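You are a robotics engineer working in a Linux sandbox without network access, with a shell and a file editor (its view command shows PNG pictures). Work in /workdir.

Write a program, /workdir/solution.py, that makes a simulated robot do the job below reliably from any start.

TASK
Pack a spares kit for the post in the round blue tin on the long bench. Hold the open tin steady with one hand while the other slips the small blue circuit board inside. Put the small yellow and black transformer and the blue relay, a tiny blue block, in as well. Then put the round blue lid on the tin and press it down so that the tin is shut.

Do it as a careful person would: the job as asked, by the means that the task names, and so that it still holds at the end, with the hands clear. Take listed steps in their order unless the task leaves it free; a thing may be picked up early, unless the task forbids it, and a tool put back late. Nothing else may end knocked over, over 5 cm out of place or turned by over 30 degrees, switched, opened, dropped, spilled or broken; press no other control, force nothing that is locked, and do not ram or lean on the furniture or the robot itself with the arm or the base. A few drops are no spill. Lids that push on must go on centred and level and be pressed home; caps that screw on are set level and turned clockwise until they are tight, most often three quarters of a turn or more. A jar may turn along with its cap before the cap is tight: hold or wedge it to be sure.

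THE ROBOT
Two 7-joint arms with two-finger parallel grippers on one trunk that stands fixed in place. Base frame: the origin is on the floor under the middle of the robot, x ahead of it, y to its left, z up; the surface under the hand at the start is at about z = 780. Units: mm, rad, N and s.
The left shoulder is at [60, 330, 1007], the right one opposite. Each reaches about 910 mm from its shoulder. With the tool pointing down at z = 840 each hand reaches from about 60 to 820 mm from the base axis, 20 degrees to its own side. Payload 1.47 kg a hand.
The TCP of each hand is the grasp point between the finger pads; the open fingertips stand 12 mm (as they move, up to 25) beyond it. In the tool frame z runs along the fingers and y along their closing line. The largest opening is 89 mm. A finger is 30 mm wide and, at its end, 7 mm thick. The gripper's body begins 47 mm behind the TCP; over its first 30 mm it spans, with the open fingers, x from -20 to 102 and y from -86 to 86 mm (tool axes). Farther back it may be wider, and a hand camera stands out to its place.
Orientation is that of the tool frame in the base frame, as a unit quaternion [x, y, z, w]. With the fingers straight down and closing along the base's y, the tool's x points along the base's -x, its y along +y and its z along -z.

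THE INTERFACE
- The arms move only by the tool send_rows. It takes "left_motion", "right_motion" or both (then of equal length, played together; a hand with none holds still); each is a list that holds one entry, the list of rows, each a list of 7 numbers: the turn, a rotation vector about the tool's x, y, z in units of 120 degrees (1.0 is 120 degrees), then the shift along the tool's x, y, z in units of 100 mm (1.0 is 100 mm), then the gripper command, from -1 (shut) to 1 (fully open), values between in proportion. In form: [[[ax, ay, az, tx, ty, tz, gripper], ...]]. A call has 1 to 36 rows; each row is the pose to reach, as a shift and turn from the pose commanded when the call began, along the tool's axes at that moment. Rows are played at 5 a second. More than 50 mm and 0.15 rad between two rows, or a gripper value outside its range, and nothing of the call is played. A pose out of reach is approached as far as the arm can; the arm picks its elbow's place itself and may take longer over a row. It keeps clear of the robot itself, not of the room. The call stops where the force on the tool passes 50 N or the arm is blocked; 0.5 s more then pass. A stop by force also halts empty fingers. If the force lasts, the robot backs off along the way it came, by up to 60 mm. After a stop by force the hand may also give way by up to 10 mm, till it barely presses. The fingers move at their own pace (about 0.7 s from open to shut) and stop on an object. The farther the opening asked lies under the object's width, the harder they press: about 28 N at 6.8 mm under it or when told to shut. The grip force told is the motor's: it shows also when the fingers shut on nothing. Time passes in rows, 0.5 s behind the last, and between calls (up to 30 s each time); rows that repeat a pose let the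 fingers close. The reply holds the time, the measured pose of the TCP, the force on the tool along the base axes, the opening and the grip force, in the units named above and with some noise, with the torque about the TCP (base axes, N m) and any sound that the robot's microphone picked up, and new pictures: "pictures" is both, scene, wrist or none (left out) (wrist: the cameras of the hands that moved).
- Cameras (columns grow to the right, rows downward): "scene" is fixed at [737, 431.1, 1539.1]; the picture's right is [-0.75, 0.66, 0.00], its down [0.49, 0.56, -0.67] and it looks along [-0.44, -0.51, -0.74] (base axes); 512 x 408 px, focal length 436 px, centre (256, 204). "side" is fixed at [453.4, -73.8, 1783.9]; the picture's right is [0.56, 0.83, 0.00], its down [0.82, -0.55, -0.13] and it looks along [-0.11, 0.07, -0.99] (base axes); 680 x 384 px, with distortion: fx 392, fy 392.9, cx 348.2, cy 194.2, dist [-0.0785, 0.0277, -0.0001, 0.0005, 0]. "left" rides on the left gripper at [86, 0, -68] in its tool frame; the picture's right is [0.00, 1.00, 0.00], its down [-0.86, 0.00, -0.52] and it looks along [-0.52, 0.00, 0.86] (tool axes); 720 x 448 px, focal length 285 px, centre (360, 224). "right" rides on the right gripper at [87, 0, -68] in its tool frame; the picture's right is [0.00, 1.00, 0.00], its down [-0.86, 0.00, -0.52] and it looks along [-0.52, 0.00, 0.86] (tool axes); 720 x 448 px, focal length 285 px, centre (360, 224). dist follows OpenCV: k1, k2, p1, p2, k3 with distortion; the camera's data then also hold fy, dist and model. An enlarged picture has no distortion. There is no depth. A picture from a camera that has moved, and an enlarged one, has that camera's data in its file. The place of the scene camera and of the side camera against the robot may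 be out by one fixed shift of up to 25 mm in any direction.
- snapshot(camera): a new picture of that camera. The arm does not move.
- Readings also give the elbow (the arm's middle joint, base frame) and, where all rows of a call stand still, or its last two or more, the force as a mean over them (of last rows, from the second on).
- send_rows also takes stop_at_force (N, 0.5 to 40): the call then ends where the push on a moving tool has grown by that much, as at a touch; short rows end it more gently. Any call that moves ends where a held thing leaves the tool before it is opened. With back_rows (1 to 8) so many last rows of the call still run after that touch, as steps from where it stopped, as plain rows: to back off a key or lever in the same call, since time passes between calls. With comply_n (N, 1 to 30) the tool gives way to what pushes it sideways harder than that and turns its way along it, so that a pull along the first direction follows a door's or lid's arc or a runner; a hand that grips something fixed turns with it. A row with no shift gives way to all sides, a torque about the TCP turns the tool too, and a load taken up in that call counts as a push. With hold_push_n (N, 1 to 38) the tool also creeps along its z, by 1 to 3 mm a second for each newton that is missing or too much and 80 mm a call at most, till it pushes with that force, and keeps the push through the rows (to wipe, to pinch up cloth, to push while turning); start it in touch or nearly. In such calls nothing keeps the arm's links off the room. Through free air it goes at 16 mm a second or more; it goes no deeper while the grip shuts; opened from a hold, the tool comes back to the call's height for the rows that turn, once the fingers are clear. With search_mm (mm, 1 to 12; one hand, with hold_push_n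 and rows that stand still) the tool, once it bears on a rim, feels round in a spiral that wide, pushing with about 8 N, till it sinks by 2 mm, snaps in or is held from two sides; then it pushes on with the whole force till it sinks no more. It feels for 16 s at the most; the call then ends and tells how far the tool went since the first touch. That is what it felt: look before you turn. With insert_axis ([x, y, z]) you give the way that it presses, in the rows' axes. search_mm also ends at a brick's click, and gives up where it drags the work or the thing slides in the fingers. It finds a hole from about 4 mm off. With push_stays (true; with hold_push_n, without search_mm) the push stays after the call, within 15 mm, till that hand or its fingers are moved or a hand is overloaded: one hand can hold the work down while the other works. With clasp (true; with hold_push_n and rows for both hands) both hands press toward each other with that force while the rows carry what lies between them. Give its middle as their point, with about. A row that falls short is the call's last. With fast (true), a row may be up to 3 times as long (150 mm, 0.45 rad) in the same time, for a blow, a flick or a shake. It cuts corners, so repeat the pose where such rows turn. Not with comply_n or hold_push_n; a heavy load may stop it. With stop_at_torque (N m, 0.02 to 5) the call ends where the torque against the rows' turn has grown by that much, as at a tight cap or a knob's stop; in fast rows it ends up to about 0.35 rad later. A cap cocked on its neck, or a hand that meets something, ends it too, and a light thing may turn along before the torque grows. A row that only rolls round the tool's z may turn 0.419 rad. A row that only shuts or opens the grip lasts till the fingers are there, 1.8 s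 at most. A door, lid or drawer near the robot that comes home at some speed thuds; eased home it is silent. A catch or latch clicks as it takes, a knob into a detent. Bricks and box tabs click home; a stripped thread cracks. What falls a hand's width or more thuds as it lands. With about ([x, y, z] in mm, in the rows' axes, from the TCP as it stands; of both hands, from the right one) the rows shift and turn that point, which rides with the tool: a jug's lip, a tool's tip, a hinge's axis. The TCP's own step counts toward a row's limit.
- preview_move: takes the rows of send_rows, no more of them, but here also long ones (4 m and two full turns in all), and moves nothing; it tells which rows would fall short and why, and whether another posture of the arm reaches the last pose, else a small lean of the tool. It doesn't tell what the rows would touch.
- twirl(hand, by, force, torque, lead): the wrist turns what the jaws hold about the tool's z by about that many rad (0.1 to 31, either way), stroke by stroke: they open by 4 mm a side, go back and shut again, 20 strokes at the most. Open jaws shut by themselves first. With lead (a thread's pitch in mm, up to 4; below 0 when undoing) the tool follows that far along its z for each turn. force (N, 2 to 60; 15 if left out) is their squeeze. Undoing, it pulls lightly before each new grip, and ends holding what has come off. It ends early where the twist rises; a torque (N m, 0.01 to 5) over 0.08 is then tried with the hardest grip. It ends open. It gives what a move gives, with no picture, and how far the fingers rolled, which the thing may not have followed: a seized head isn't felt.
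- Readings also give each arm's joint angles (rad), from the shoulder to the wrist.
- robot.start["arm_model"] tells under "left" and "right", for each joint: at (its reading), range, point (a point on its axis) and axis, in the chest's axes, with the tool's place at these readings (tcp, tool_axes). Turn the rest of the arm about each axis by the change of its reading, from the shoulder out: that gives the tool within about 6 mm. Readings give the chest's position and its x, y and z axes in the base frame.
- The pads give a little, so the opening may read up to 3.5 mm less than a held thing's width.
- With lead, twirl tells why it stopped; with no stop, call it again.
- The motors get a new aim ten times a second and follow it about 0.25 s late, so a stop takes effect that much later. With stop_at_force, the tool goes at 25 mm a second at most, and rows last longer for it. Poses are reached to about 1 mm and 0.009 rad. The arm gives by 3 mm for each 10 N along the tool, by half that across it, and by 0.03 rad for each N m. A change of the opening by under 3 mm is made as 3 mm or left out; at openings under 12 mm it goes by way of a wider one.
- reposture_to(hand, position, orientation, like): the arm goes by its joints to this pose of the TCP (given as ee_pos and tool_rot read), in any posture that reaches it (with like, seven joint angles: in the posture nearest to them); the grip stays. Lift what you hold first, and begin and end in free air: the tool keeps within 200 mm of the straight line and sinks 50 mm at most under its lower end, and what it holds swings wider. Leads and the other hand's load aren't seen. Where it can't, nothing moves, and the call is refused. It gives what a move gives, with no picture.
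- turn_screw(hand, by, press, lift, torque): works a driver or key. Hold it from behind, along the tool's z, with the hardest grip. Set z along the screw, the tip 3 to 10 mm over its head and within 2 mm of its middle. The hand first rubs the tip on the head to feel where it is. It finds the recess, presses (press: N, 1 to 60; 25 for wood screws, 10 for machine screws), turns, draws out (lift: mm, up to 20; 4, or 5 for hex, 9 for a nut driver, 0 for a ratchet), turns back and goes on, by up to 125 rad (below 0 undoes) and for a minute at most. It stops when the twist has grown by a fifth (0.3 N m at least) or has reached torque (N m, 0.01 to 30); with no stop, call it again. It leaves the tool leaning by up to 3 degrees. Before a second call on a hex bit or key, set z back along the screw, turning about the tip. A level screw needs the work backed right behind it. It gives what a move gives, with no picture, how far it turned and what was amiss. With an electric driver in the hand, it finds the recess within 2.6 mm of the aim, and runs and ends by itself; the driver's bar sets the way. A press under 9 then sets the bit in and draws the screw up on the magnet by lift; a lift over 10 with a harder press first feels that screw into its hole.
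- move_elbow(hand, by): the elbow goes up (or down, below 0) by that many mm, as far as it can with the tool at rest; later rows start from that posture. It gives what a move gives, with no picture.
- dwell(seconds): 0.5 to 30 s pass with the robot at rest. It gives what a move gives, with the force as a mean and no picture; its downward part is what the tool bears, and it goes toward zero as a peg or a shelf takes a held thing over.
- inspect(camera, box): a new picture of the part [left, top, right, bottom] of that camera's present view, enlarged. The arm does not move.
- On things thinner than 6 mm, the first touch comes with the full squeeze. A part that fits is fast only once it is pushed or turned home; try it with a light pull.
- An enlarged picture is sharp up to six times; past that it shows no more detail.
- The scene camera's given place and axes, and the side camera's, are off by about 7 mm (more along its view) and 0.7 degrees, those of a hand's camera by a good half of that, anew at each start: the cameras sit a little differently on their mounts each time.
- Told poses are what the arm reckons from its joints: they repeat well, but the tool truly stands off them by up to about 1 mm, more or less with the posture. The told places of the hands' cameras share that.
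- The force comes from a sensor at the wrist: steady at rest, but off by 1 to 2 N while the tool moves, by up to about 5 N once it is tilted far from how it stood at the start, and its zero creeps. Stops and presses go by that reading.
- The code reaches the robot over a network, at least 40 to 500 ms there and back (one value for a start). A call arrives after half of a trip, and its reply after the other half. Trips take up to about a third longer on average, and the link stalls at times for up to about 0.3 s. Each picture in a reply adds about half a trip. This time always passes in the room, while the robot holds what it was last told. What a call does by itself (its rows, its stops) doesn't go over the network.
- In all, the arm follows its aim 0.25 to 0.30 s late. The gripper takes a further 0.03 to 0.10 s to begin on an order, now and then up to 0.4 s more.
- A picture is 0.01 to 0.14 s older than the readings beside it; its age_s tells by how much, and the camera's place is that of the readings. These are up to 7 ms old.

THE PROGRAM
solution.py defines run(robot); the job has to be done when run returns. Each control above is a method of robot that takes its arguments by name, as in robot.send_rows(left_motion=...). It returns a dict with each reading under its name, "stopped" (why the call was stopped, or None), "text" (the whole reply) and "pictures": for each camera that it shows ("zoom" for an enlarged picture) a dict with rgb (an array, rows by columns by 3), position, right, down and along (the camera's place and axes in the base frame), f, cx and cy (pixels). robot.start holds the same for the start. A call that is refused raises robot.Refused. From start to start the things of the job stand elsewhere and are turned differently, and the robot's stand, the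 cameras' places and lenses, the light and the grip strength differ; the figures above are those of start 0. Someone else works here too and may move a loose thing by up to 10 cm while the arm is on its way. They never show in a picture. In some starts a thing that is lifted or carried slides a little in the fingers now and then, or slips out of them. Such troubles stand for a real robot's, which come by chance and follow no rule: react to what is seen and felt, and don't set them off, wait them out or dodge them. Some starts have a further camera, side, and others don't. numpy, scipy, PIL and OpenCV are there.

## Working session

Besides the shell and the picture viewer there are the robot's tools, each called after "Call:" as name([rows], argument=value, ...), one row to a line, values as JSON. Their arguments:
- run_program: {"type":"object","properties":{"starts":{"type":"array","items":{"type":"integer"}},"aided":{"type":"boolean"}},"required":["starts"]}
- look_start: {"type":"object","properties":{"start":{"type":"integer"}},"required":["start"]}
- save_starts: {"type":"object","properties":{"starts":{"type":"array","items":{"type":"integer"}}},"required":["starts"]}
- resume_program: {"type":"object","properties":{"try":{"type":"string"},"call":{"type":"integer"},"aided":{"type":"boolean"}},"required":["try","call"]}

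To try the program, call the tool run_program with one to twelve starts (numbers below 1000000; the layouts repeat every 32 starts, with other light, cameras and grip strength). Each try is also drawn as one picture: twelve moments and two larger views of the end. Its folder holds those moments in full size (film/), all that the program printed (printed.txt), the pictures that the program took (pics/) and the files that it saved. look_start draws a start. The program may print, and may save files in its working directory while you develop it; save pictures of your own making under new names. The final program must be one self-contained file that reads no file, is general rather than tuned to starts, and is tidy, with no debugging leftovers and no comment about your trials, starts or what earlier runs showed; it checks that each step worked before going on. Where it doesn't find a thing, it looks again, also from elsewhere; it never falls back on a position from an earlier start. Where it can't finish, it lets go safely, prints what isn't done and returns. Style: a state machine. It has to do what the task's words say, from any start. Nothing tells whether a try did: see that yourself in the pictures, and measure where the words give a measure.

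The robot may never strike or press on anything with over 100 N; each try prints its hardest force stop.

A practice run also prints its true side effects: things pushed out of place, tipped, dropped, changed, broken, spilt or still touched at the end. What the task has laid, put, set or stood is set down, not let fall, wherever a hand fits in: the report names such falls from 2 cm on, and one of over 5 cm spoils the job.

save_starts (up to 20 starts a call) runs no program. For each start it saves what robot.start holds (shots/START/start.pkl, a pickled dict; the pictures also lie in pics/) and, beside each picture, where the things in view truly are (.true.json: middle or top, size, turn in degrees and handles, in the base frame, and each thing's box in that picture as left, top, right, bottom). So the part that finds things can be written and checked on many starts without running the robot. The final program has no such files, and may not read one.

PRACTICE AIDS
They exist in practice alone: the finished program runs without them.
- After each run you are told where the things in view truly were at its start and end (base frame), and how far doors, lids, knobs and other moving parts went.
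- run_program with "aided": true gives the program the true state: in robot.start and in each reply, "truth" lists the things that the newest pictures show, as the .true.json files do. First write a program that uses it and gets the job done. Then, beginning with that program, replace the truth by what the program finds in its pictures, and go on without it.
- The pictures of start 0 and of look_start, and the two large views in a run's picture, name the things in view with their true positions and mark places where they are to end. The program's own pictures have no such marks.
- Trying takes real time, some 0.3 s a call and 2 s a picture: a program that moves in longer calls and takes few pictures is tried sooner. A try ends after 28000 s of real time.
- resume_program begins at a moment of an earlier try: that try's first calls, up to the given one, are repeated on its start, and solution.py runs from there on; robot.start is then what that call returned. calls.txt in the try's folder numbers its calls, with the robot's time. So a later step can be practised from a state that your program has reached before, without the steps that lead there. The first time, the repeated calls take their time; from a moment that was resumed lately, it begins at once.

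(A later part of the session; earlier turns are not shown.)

```bash
cd /workdir && ls && ls src && wc -l src/*.py && cat mk.sh && sed -n 1,200p runs/038_start26014/dbg.txt | cut -c1-220
```

```text
__pycache__
dev
ex.sh
mk.sh
mont.py
pics
runs
shots
solution.py
src
start0
tab.py
v
a_head.py
b_view.py
c_parts.py
d_plan.py
e_arm.py
f_job.py
  109 src/a_head.py
  295 src/b_view.py
  140 src/c_parts.py
  248 src/d_plan.py
  170 src/e_arm.py
  635 src/f_job.py
 1597 total
#!/bin/bash
cd /workdir
if [ "$1" = final ]; then cat src/*.py > solution.py; else cat src/*.py dev/hook.py ${1:+dev/$1} > solution.py; fi
python -m py_compile solution.py && wc -l solution.py; python -m pyflakes solution.py 2>/dev/null
== start None
  1 122.7 snaps l n0 fNone p[ 269.5  329.4 1100.5] a[ 0.2 -0.1 -0.3] F[ 0.2  0.  -0.2] g88.7   
      truth [('timing ', [314.0, -258.0, 786.0], -2.0, 0), ('biscuit', [348.0, -107.0, 822.0], -87.0, 0), ('transfo', [554.0, 55.0, 795.0], -60.0, 0), ('relay', [571.0, -227.0, 790.0], -143.0, 0), ('lid', [400.0, 200.0, 
       find_lid [402.6 195.5]
       find_part board [291.9 -54.2] yaw30 m0.26 size[100.  60.  12.]
  2 122.7 snaps r n0 fNone p[ 260.5 -479.9 1100.2] a[-0.2 -0.2 -0. ] F[-0.4 -0.1 -0.1] g88.3   
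      truth [('timing ', [314.0, -258.0, 786.0], -2.0, 0), ('biscuit', [348.0, -107.0, 822.0], -87.0, 0), ('transfo', [554.0, 55.0, 795.0], -60.0, 0), ('relay', [571.0, -227.0, 790.0], -143.0, 0), ('lid', [400.0, 200.0, 
       find_tin [ 347.  -107.9] s0.32
       find_part board [ 313.8 -262.1] yaw358 m0.63 size[100.  60.  12.]
       find_part transformer [ 392.9 -296.5] yaw88 m0.29 size[42. 34. 30.]
== choose None
== calibrate None
  3 127.1 send_ l n12 fNone p[ 345.1 -107.8  996.3] a[52.8  0.4  0.2] F[-0.4  0.4 -0.2] g88.7   
  4 128.1 send_ l n1 fNone p[ 348.  -107.2 1000.6] a[53.4  0.2  0.2] F[ 0.   0.2 -0.2] g88.7   
  5 128.1 snaps l n0 fNone p[ 348.  -107.2 1000.6] a[53.4  0.2  0.2] F[ 0.   0.2 -0.2] g88.7   
      truth [('timing ', [314.0, -258.0, 786.0], -2.0, 0), ('biscuit', [348.0, -107.0, 822.0], -87.0, 0), ('transfo', [554.0, 55.0, 795.0], -60.0, 0), ('relay', [571.0, -227.0, 790.0], -143.0, 0), ('lid', [400.0, 200.0, 
       find_tin [ 348.5 -106.6] s0.88
  6 132.2 send_ l n15 fNone p[ 349.3 -106.6  999.7] a[-56.3  -0.    0. ] F[0.1 0.  0. ] g88.7   
  7 132.2 snaps l n0 fNone p[ 349.3 -106.6  999.7] a[-56.3  -0.    0. ] F[0.1 0.  0. ] g88.7   
      truth [('timing ', [314.0, -258.0, 786.0], -2.0, 0), ('biscuit', [348.0, -107.0, 822.0], -87.0, 0), ('transfo', [554.0, 55.0, 795.0], -60.0, 0), ('relay', [571.0, -227.0, 790.0], -143.0, 0), ('lid', [400.0, 200.0, 
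       find_tin [ 348.4 -111.1] s0.93
  8 136.3 send_ l n15 fNone p[ 348.8 -110.7 1000.4] a[-166.8   -0.1    0. ] F[ 0.   0.1 -0.1] g88.7   
  9 136.3 snaps l n0 fNone p[ 348.8 -110.7 1000.4] a[-166.8   -0.1    0. ] F[ 0.   0.1 -0.1] g88.7   
      truth [('timing ', [314.0, -258.0, 786.0], -2.0, 0), ('biscuit', [348.0, -107.0, 822.0], -87.0, 0), ('transfo', [554.0, 55.0, 795.0], -60.0, 0), ('relay', [571.0, -227.0, 790.0], -143.0, 0), ('lid', [400.0, 200.0, 
       find_tin [ 343.9 -109.4] s0.99
 10 139.1 send_ l n8 fNone p[ 344.  -109.5  930.5] a[-111.9    0.    -0.2] F[-0.5 -0.5 -0.1] g88.7   
 11 139.1 snaps l n0 fNone p[ 344.  -109.5  930.5] a[-111.9    0.    -0.2] F[-0.5 -0.5 -0.1] g88.7   
      truth [('timing ', [314.0, -258.0, 786.0], -2.0, 0), ('biscuit', [348.0, -107.0, 822.0], -87.0, 0), ('transfo', [554.0, 55.0, 795.0], -60.0, 0), ('relay', [571.0, -227.0, 790.0], -143.0, 0), ('lid', [400.0, 200.0, 
       find_tin [ 346.1 -110.5] s0.72
       solve_mount [ 0.2  1.7  5.2 -0.  -0.   0. ] [ 346.8 -108.8] 0.19
 12 141.8 send_ l n8 fNone p[ 346.2 -110.8  970.2] a[-57.1  -0.1   0.1] F[-0.2  0.1 -0.3] g88.7   
 13 141.8 snaps l n0 fNone p[ 346.2 -110.8  970.2] a[-57.1  -0.1   0.1] F[-0.2  0.1 -0.3] g88.7   
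      truth [('timing ', [314.0, -258.0, 786.0], -2.0, 0), ('biscuit', [348.0, -107.0, 822.0], -87.0, 0), ('transfo', [554.0, 55.0, 795.0], -60.0, 0), ('relay', [571.0, -227.0, 790.0], -143.0, 0), ('lid', [400.0, 200.0, 
       find_tin [ 346.8 -108.9] s0.94
 14 144.9 send_ l n9 fNone p[ 540.2  121.  1080.1] a[ 0.1  0.1 -0. ] F[0.1 0.3 0.2] g88.7   
 15 144.9 snaps l n0 fNone p[ 540.2  121.  1080.1] a[ 0.1  0.1 -0. ] F[0.1 0.3 0.2] g88.7   
      truth [('timing ', [314.0, -258.0, 786.0], -2.0, 0), ('biscuit', [348.0, -107.0, 822.0], -87.0, 0), ('transfo', [554.0, 55.0, 795.0], -60.0, 0), ('relay', [571.0, -227.0, 790.0], -143.0, 0), ('lid', [400.0, 200.0, 
       find_tin [ 344.7 -109.4] s0.65
       find_lid [397.3 198.6]
       find_part pot [ 405.5 -302.4] yaw45 m0.68 size[ 76.  76. 100.]
       find_part transformer [553.5  52.6] yaw122 m0.78 size[42. 34. 30.]
       find_part relay [ 570.1 -230.3] yaw38 m0.92 size[28. 16. 20.]
== choose left camera
== calibrate left camera
 16 148.2 send_ l n9 fNone p[ 268.8  329.8 1098.9] a[ 0.   0.2 -0.1] F[ 0.3 -0.2 -0.6] g88.7   
 17 152.9 send_ r n20 fNone p[ 343.5 -108.5  999.9] a[148.3  -0.1   0.2] F[0.1 0.1 0. ] g88.3   
 18 152.9 snaps r n0 fNone p[ 343.5 -108.5  999.9] a[148.3  -0.1   0.2] F[0.1 0.1 0. ] g88.3   
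      truth [('timing ', [314.0, -258.0, 786.0], -2.0, 0), ('biscuit', [348.0, -107.0, 822.0], -87.0, 0), ('transfo', [554.0, 55.0, 795.0], -60.0, 0), ('relay', [571.0, -227.0, 790.0], -143.0, 0), ('lid', [400.0, 200.0, 
       find_tin [ 351.3 -103.8] s0.92
 19 157.1 send_ r n15 fNone p[ 349.7 -103.9  999.5] a[37.7  0.1  0.1] F[-0.2 -0.2 -0.2] g88.3   
 20 157.1 snaps r n0 fNone p[ 349.7 -103.9  999.5] a[37.7  0.1  0.1] F[-0.2 -0.2 -0.2] g88.3   
      truth [('timing ', [314.0, -258.0, 786.0], -2.0, 0), ('biscuit', [348.0, -107.0, 822.0], -87.0, 0), ('transfo', [554.0, 55.0, 795.0], -60.0, 0), ('relay', [571.0, -227.0, 790.0], -143.0, 0), ('lid', [400.0, 200.0, 
       find_tin [ 351.4 -111.1] s0.91
 21 161.2 send_ r n15 fNone p[ 350.8 -111.1 1000.2] a[-73.   -0.1  -0.1] F[-0.2  0.1  0. ] g88.3   
 22 161.2 snaps r n0 fNone p[ 350.8 -111.1 1000.2] a[-73.   -0.1  -0.1] F[-0.2  0.1  0. ] g88.3   
      truth [('timing ', [314.0, -258.0, 786.0], -2.0, 0), ('biscuit', [348.0, -107.0, 822.0], -87.0, 0), ('transfo', [554.0, 55.0, 795.0], -60.0, 0), ('relay', [571.0, -227.0, 790.0], -143.0, 0), ('lid', [400.0, 200.0, 
       find_tin [ 344.3 -108.1] s0.94
 23 163.9 send_ r n8 fNone p[ 344.3 -108.6  930.3] a[-17.    0.1  -0.1] F[-0.4  0.1  0.1] g88.3   
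 24 163.9 snaps r n0 fNone p[ 344.3 -108.6  930.3] a[-17.    0.1  -0.1] F[-0.4  0.1  0.1] g88.3   
      truth [('timing ', [314.0, -258.0, 786.0], -2.0, 0), ('biscuit', [348.0, -107.0, 822.0], -87.0, 0), ('transfo', [554.0, 55.0, 795.0], -60.0, 0), ('relay', [571.0, -227.0, 790.0], -143.0, 0), ('lid', [400.0, 200.0, 
       find_tin [ 346.9 -111.4] s0.73
       solve_mount [-4.3 -0.8  0.3 -0.  -0.   0. ] [ 348.8 -107.4] 0.23
 25 166.7 send_ r n8 fNone p[ 347.3 -111.9  969.8] a[37.5  0.4 -0.1] F[-0.2  0.2 -0.1] g88.3   
 26 166.7 snaps r n0 fNone p[ 347.3 -111.9  969.8] a[37.5  0.4 -0.1] F[-0.2  0.2 -0.1] g88.3   
      truth [('timing ', [314.0, -258.0, 786.0], -2.0, 0), ('biscuit', [348.0, -107.0, 822.0], -87.0, 0), ('transfo', [554.0, 55.0, 795.0], -60.0, 0), ('relay', [571.0, -227.0, 790.0], -143.0, 0), ('lid', [400.0, 200.0, 
       find_tin [ 348.7 -107.4] s0.89
 27 169.0 send_ r n6 fNone p[ 539.8 -120.5 1080. ] a[ 0.2 -0.1  0.2] F[-0.2 -0.1  0.6] g88.3   
 28 169.0 snaps r n0 fNone p[ 539.8 -120.5 1080. ] a[ 0.2 -0.1  0.2] F[-0.2 -0.1  0.6] g88.3   
      truth [('timing ', [314.0, -258.0, 786.0], -2.0, 0), ('biscuit', [348.0, -107.0, 822.0], -87.0, 0), ('transfo', [554.0, 55.0, 795.0], -60.0, 0), ('relay', [571.0, -227.0, 790.0], -143.0, 0), ('lid', [400.0, 200.0, 
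       find_tin [ 347.5 -107.4] s0.87
       find_lid [398.5 201.4]
       find_part pot [ 410.2 -300.8] yaw20 m0.69 size[ 76.  76. 100.]
       find_part board [ 315.  -258.8] yaw358 m0.52 size[100.  60.  12.]
       find_part transformer [553.9  54.4] yaw122 m0.77 size[42. 34. 30.]
       find_part relay [ 573.2 -226.4] yaw36 m0.88 size[28. 16. 20.]
== choose right camera
== plan_part board
       plan_grasp left [ 271.5 -257.7  805.1] [-1.5 24.   0. ] op80.0 w60.0 sc1.6 room9.9 awkTrue
       plan_hold right [ 421.2 -168.1  868. ] [50.5  0.   0. ] op30.0 w5.0 sc16.8 room0.0 awkFalse
       plan_grasp left [ 271.5 -257.7  805.1] [-1.5 24.   0. ] op80.0 w60.0 sc1.6 room9.9 awkTrue
       plan_grasp right [ 289.7 -258.1  803.5] [-1.5 12.   0. ] op69.0 w60.0 sc-19.0 room-6.4 awkTrue
       plan_hold left [363.2 -13.2 868. ] [170.5   0.    0. ] op30.0 w5.0 sc33.2 room0.0 awkFalse
       plan_grasp right [ 289.7 -258.1  803.5] [-1.5 12.   0. ] op69.0 w60.0 sc-19.0 room-6.4 awkTrue
== pick_part board
 29 173.4 send_ r n12 fNone p[ 258.9 -479.7 1100.2] a[-0.2 -0.   0.2] F[ 0.   0.  -0.2] g88.3   
 30 174.9 move_ r n0 fNone p[ 259.6 -479.5 1100.1] a[-0.1  0.1 -0.1] F[ 0.2 -0.4  0.1] g88.3 ('ELBOW', array([-0.5, -0.8, -0.1]), [-93.0, -261.1, 1253.1])  
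 31 180.2 send_ l n16 fNone p[ 272.2 -258.   920. ] a[-1.5 24.   0.1] F[-0.4  0.5 -0.5] g88.7   
 32 180.2 snaps l n0 fNone p[ 272.2 -258.   920. ] a[-1.5 24.   0.1] F[-0.4  0.5 -0.5] g88.7   
      truth [('timing ', [314.0, -258.0, 786.0], -2.0, 0), ('biscuit', [348.0, -107.0, 822.0], -87.0, 0), ('transfo', [554.0, 55.0, 795.0], -60.0, 0), ('relay', [571.0, -227.0, 790.0], -143.0, 0)]
       find_tin [ 347.6 -106.7] s0.31
       find_part pot [ 406.5 -298.9] yaw12 m0.44 size[ 76.  76. 100.]
       find_part board [ 311.4 -260.2] yaw358 m0.75 size[100.  60.  12.]
       plan_grasp left [ 267.9 -258.4  805.1] [-2.5 24.   0. ] op80.0 w60.0 sc2.7 room12.6 awkTrue
 33 182.3 send_ l n1 fNone p[ 268.  -258.4  921. ] a[-2.5 24.   0.1] F[-0.2 -0.2 -0.5] g80.0   
 34 186.5 send_ l n20 f4.0 p[ 267.9 -258.5  843.1] a[-2.5 24.   0.1] F[ 0.2  0.1 -0.2] g80.0   
!! SETBACK the left arm fell short
== recover board
 35 188.0 send_ l n4 fNone p[ 267.6 -258.   920. ] a[-2.5 24.   0.1] F[ 0.  -0.2 -0.5] g80.0   
 36 189.8 send_ l n5 fNone p[ 268.  -258.2 1000.6] a[-2.5 24.   0.1] F[-0.4 -0.1 -0.4] g80.0   
 37 193.5 send_ l n15 fNone p[ 269.8  330.2 1097.9] a[ 0.   0.2 -0.6] F[ 0.2 -0.4 -0.6] g88.7   
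 38 194.7 move_ l n0 fNone p[ 269.9  330.1 1097.9] a[ 0.  -0.  -0.1] F[-0.4 -0.1 -0.1] g88.7 ('ELBOW', array([ 0.4, -0.9, -0.2]), [-122.9, 427.0, 1220.9])  
 39 199.5 send_ l n20 fNone p[ 390.9  186.1 1116.5] a[-144.1    0.1    0.2] F[-0.4  0.  -0.4] g88.7   
 40 201.3 send_ l n5 fNone p[ 420.2  150.6 1120.6] a[-180.     0.2   -0.1] F[-0.2  0.3  0.4] g88.7   
 41 202.8 move_ l n0 fNone p[ 420.1  150.7 1120.4] a[-179.9    0.1   -0.1] F[-0.3  0.1  0.4] g88.7 ('ELBOW', array([ 1. , -0.3, -0.5]), [62.1, 371.0, 1301.9])  
 42 202.8 snaps l n0 fNone p[ 420.1  150.7 1120.4] a[-179.9    0.1   -0.1] F[-0.3  0.1  0.4] g88.7   
      truth [('timing ', [314.0, -258.0, 786.0], -2.0, 0), ('biscuit', [348.0, -107.0, 822.0], -87.0, 0), ('transfo', [554.0, 55.0, 795.0], -60.0, 0), ('relay', [571.0, -227.0, 790.0], -143.0, 0), ('lid', [400.0, 200.0, 
       find_tin [ 347.2 -108.7] s0.56
       find_lid [400.5 199.2]
       find_part pot [ 395.9 -250.4] yaw350 m0.16 size[ 76.  76. 100.]
       find_part board [ 603.9 -250.6] yaw304 m0.24 size[100.  60.  12.]
       find_part transformer [552.2  52.3] yaw120 m0.81 size[42. 34. 30.]
       find_part relay [ 571.1 -229.1] yaw42 m0.87 size[28. 16. 20.]
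== choose board
== plan_part board
       plan_grasp left [ 267.9 -258.4  805.1] [-2.5 24.   0. ] op80.0 w60.0 sc-1.8 room10.9 awkTrue
       plan_hold right [ 420.8 -169.5  868. ] [50.4  0.   0. ] op30.0 w5.0 sc17.1 room0.0 awkFalse
       plan_grasp left [ 267.9 -258.4  805.1] [-2.5 24.   0. ] op80.0 w60.0 sc-1.8 room10.9 awkTrue
       plan_grasp right [ 276.4 -258.7  800.8] [177.5   0.    0. ] op69.0 w60.0 sc-17.0 room-4.8 awkTrue
       plan_hold left [363.1 -14.5 868. ] [170.4   0.    0. ] op30.0 w5.0 sc33.3 room0.0 awkFalse
       plan_grasp right [ 276.4 -258.7  800.8] [177.5   0.    0. ] op69.0 w60.0 sc-17.0 room-4.8 awkTrue
== pick_part board
 43 208.5 send_ l n20 fNone p[ 310.5 -142.2  978.1] a[-53.5  17.2  -0.2] F[-0.4 -0.1  0.2] g88.7   
 44 210.9 send_ l n8 fNone p[ 268.3 -258.4  919.8] a[-2.1 24.3 -0.1] F[-0.3 -0.3 -0.7] g88.7   
 45 210.9 snaps l n0 fNone p[ 268.3 -258.4  919.8] a[-2.1 24.3 -0.1] F[-0.3 -0.3 -0.7] g88.7   
      truth [('timing ', [314.0, -258.0, 786.0], -2.0, 0), ('biscuit', [348.0, -107.0, 822.0], -87.0, 0), ('transfo', [554.0, 55.0, 795.0], -60.0, 0), ('relay', [571.0, -227.0, 790.0], -143.0, 0)]
       find_part pot [ 406.9 -299.2] yaw17 m0.41 size[ 76.  76. 100.]
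       find_part board [ 311.3 -259.6] yaw358 m0.77 size[100.  60.  12.]
       plan_grasp left [ 267.8 -257.7  805.1] [-2.5 24.   0. ] op80.0 w60.0 sc-2.0 room10.5 awkTrue
 46 212.5 send_ l n1 fNone p[ 267.8 -258.2  919.6] a[-2.3 24.3 -0.2] F[-0.2  0.1 -0.4] g80.0   
 47 216.5 send_ l n20 f4.0 p[ 267.6 -257.4  846. ] a[-2.3 24.3 -0.2] F[-0.1  0.1 -0.2] g80.0   
!! SETBACK the left arm fell short
== recover board
 48 218.0 send_ l n4 fNone p[ 268.2 -258.   920.2] a[-2.6 24.   0.2] F[-0.2 -0.2 -0.6] g80.0   
 49 219.6 send_ l n4 fNone p[ 268.  -257.4 1000.4] a[-2.6 24.   0.1] F[-0.1 -0.2 -0.6] g80.0   
 50 224.1 send_ l n15 fNone p[ 272.9  329.7 1101.6] a[-0.2 -0.1 -0. ] F[-0.5 -0.2 -0.6] g88.7   
 51 225.7 move_ l n0 fNone p[ 272.8  328.9 1100.9] a[-0.2 -0.2  0.1] F[ 0.1 -0.5 -0.3] g88.7 ('ELBOW', array([ 0.4, -0.9, -0.2]), [-121.0, 419.1, 1226.0])  
 52 226.6 send_ l n1 fNone p[ 270.1  329.9 1100.8] a[-0.2 -0.1 -0. ] F[-0.2  0.  -0.3] g88.7   
 53 231.5 send_ l n20 fNone p[ 390.1  186.3 1116.8] a[-144.    -0.1   -0.1] F[-0.3  0.1 -0.1] g88.7   
 54 234.1 send_ l n5 fNone p[ 420.2  150.9 1120.4] a[180.   -0.    0.1] F[0.1 0.1 0.6] g88.7   
 55 235.2 move_ l n0 fNone p[ 419.8  150.7 1119.9] a[179.9   0.1   0.1] F[-0.2 -0.1 -0.3] g88.7 ('ELBOW', array([ 1.4, -0.4, -0.8]), [86.1, 404.0, 1293.9])  
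 56 235.2 snaps l n0 fNone p[ 419.8  150.7 1119.9] a[179.9   0.1   0.1] F[-0.2 -0.1 -0.3] g88.7   
      truth [('timing ', [314.0, -258.0, 786.0], -2.0, 0), ('biscuit', [348.0, -107.0, 822.0], -87.0, 0), ('transfo', [554.0, 55.0, 795.0], -60.0, 0), ('relay', [571.0, -227.0, 790.0], -143.0, 0), ('lid', [400.0, 200.0, 
       find_tin [ 347.  -108.9] s0.57
       find_lid [399.1 197.9]
       find_part pot [ 396.8 -254.4] yaw30 m0.17 size[ 76.  76. 100.]
       find_part board [ 603.9 -249.3] yaw304 m0.24 size[100.  60.  12.]
       find_part transformer [551.6  52. ] yaw123 m0.80 size[42. 34. 30.]
       find_part relay [ 571.1 -229.1] yaw42 m0.87 size[28. 16. 20.]
== choose board
== plan_part board
       plan_grasp left [ 274.8 -258.   805.1] [-2.5 24.   0. ] op74.0 w60.0 sc-2.4 room6.8 awkTrue
       plan_hold right [ 420.6 -169.7  868. ] [50.4  0.   0. ] op30.0 w5.0 sc17.0 room0.0 awkFalse
       plan_grasp left [ 274.8 -258.   805.1] [-2.5 24.   0. ] op74.0 w60.0 sc-2.4 room6.8 awkTrue
       plan_grasp right [ 276.3 -258.1  800.8] [177.5   0.    0. ] op69.0 w60.0 sc-18.1 room-5.5 awkTrue
       plan_hold left [363.  -14.7 868. ] [170.4   0.    0. ] op30.0 w5.0 sc33.2 room0.0 awkFalse
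       plan_grasp right [ 276.3 -258.1  800.8] [177.5   0.    0. ] op69.0 w60.0 sc-18.1 room-5.5 awkTrue
== pick_part board
 57 240.9 send_ l n20 fNone p[ 317.9 -141.4  977.2] a[-53.   17.5   0.2] F[-0.2  0.2  0. ] g88.7   
 58 243.3 send_ l n8 fNone p[ 277.2 -257.8  919.5] a[-2.4 24.1  0.2] F[-0.2 -0.3  0.1] g88.7   
 59 243.3 snaps l n0 fNone p[ 277.2 -257.8  919.5] a[-2.4 24.1  0.2] F[-0.2 -0.3  0.1] g88.7   
      truth [('timing ', [314.0, -258.0, 786.0], -2.0, 0), ('biscuit', [348.0, -107.0, 822.0], -87.0, 0), ('transfo', [554.0, 55.0, 795.0], -60.0, 0), ('relay', [571.0, -227.0, 790.0], -143.0, 0)]
       find_part pot [ 403.7 -298.3] yaw20 m0.46 size[ 76.  76. 100.]
       find_part board [ 311.2 -259.8] yaw358 m0.77 size[100.  60.  12.]
       plan_grasp left [ 274.7 -258.2  805.1] [-2.5 24.   0. ] op74.0 w60.0 sc-2.2 room6.9 awkTrue
 60 245.4 send_ l n1 fNone p[ 276.2 -258.1  919. ] a[-2.4 24.1  0.2] F[-0.3  0.  -0.2] g73.9   
 61 250.7 send_ l n20 f4.0 p[ 275.4 -258.1  828.8] a[-2.4 24.2  0.2] F[-0.4  0.1 -0.4] g73.9   
 62 251.7 send_ l n3 f4.0 p[ 275.3 -258.2  829. ] a[-2.4 24.2  0.2] F[-0.5  0.  -0.3] g73.9   
!! SETBACK the left arm fell short
== recover board
 63 253.4 send_ l n5 fNone p[ 276.1 -258.2  919.8] a[-2.4 24.1  0.2] F[ 0.  -0.6 -0.7] g73.9   
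 64 255.2 send_ l n5 fNone p[ 276.2 -258.   999.5] a[-2.4 24.1  0.2] F[ 0.  -0.2 -0.5] g73.9   
 65 258.9 send_ l n15 fNone p[ 270.6  330.6 1097.8] a[-0.1 -0.1 -0.5] F[-0.3  0.  -0.5] g88.7   
 66 260.5 move_ l n0 fNone p[ 272.   330.1 1098.2] a[-0.1 -0.2 -0.1] F[ 0.  -0.1 -0.3] g88.7 ('ELBOW', array([ 0.3, -0.9, -0.2]), [-127.1, 401.1, 1226.9])  
 67 261.5 send_ l n1 fNone p[ 269.6  330.9 1100.6] a[-0.1 -0.2 -0.1] F[-0.3  0.2 -0.5] g88.7   
 68 266.2 send_ l n20 fNone p[ 390.4  185.9 1116.8] a[-144.1    0.     0.1] F[-0.3 -0.1 -0.3] g88.7   
 69 268.0 send_ l n5 fNone p[ 419.9  150.7 1120.4] a[-179.8   -0.3   -0.2] F[-0.4  0.  -0.1] g88.7   
 70 269.2 move_ l n0 fNone p[ 419.8  150.5 1120.2] a[-179.7   -0.3   -0.2] F[-0.3 -0.1 -0.6] g88.7 ('ELBOW', array([ 1.1, -0.3, -0.6]), [67.0, 381.1, 1300.1])  
 71 269.2 snaps l n0 fNone p[ 419.8  150.5 1120.2] a[-179.7   -0.3   -0.2] F[-0.3 -0.1 -0.6] g88.7   
      truth [('timing ', [314.0, -258.0, 786.0], -2.0, 0), ('biscuit', [348.0, -107.0, 822.0], -87.0, 0), ('transfo', [554.0, 55.0, 795.0], -60.0, 0), ('relay', [571.0, -227.0, 790.0], -143.0, 0), ('lid', [400.0, 200.0, 
       find_tin [ 347.1 -108.6] s0.55
       find_lid [400.1 199.1]
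       find_part pot [ 394.3 -245.8] yaw39 m0.15 size[ 76.  76. 100.]
       find_part board [ 603.7 -250.2] yaw304 m0.25 size[100.  60.  12.]
       find_part transformer [552.1  52.1] yaw123 m0.81 size[42. 34. 30.]
       find_part relay [ 570.9 -228.9] yaw42 m0.88 size[28. 16. 20.]
== choose board
== plan_part board
       plan_grasp left [ 271.9 -258.   803.5] [-2.5 12.   0. ] op69.0 w60.0 sc-5.5 room3.8 awkTrue
       plan_hold right [ 420.7 -169.5  868. ] [50.4  0.   0. ] op30.0 w5.0 sc17.0 room0.0 awkFalse
       plan_grasp left [ 271.9 -258.   803.5] [-2.5 12.   0. ] op69.0 w60.0 sc-5.5 room3.8 awkTrue
       plan_grasp right [ 276.2 -258.2  800.8] [177.5   0.    0. ] op69.0 w60.0 sc-17.5 room-5.0 awkTrue
       plan_hold left [363.  -14.4 868. ] [170.4   0.    0. ] op30.0 w5.0 sc33.3 room0.0 awkFalse
       plan_grasp right [ 276.2 -258.2  800.8] [177.5   0.    0. ] op69.0 w60.0 sc-17.5 room-5.0 awkTrue
== drag_board board
 72 275.0 send_ l n20 fNone p[ 303.9 -164.3  967.4] a[-43.5   9.4  -0.4] F[-0.1  0.1 -0.2] g88.7   
 73 277.0 send_ l n6 fNone p[ 270.7 -258.4  921.9] a[-2.8 11.9 -0.1] F[ 0.1 -0.3  0.2] g88.7   
 74 277.0 snaps l n0 fNone p[ 270.7 -258.4  921.9] a[-2.8 11.9 -0.1] F[ 0.1 -0.3  0.2] g88.7   
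      truth [('timing ', [314.0, -258.0, 786.0], -2.0, 0), ('biscuit', [348.0, -107.0, 822.0], -87.0, 0), ('transfo', [554.0, 55.0, 795.0], -60.0, 0), ('relay', [571.0, -227.0, 790.0], -143.0, 0)]
       find_tin [ 346.2 -108.4] s0.36
       find_part pot [ 408.5 -300. ] yaw4 m0.19 size[ 76.  76. 100.]
```

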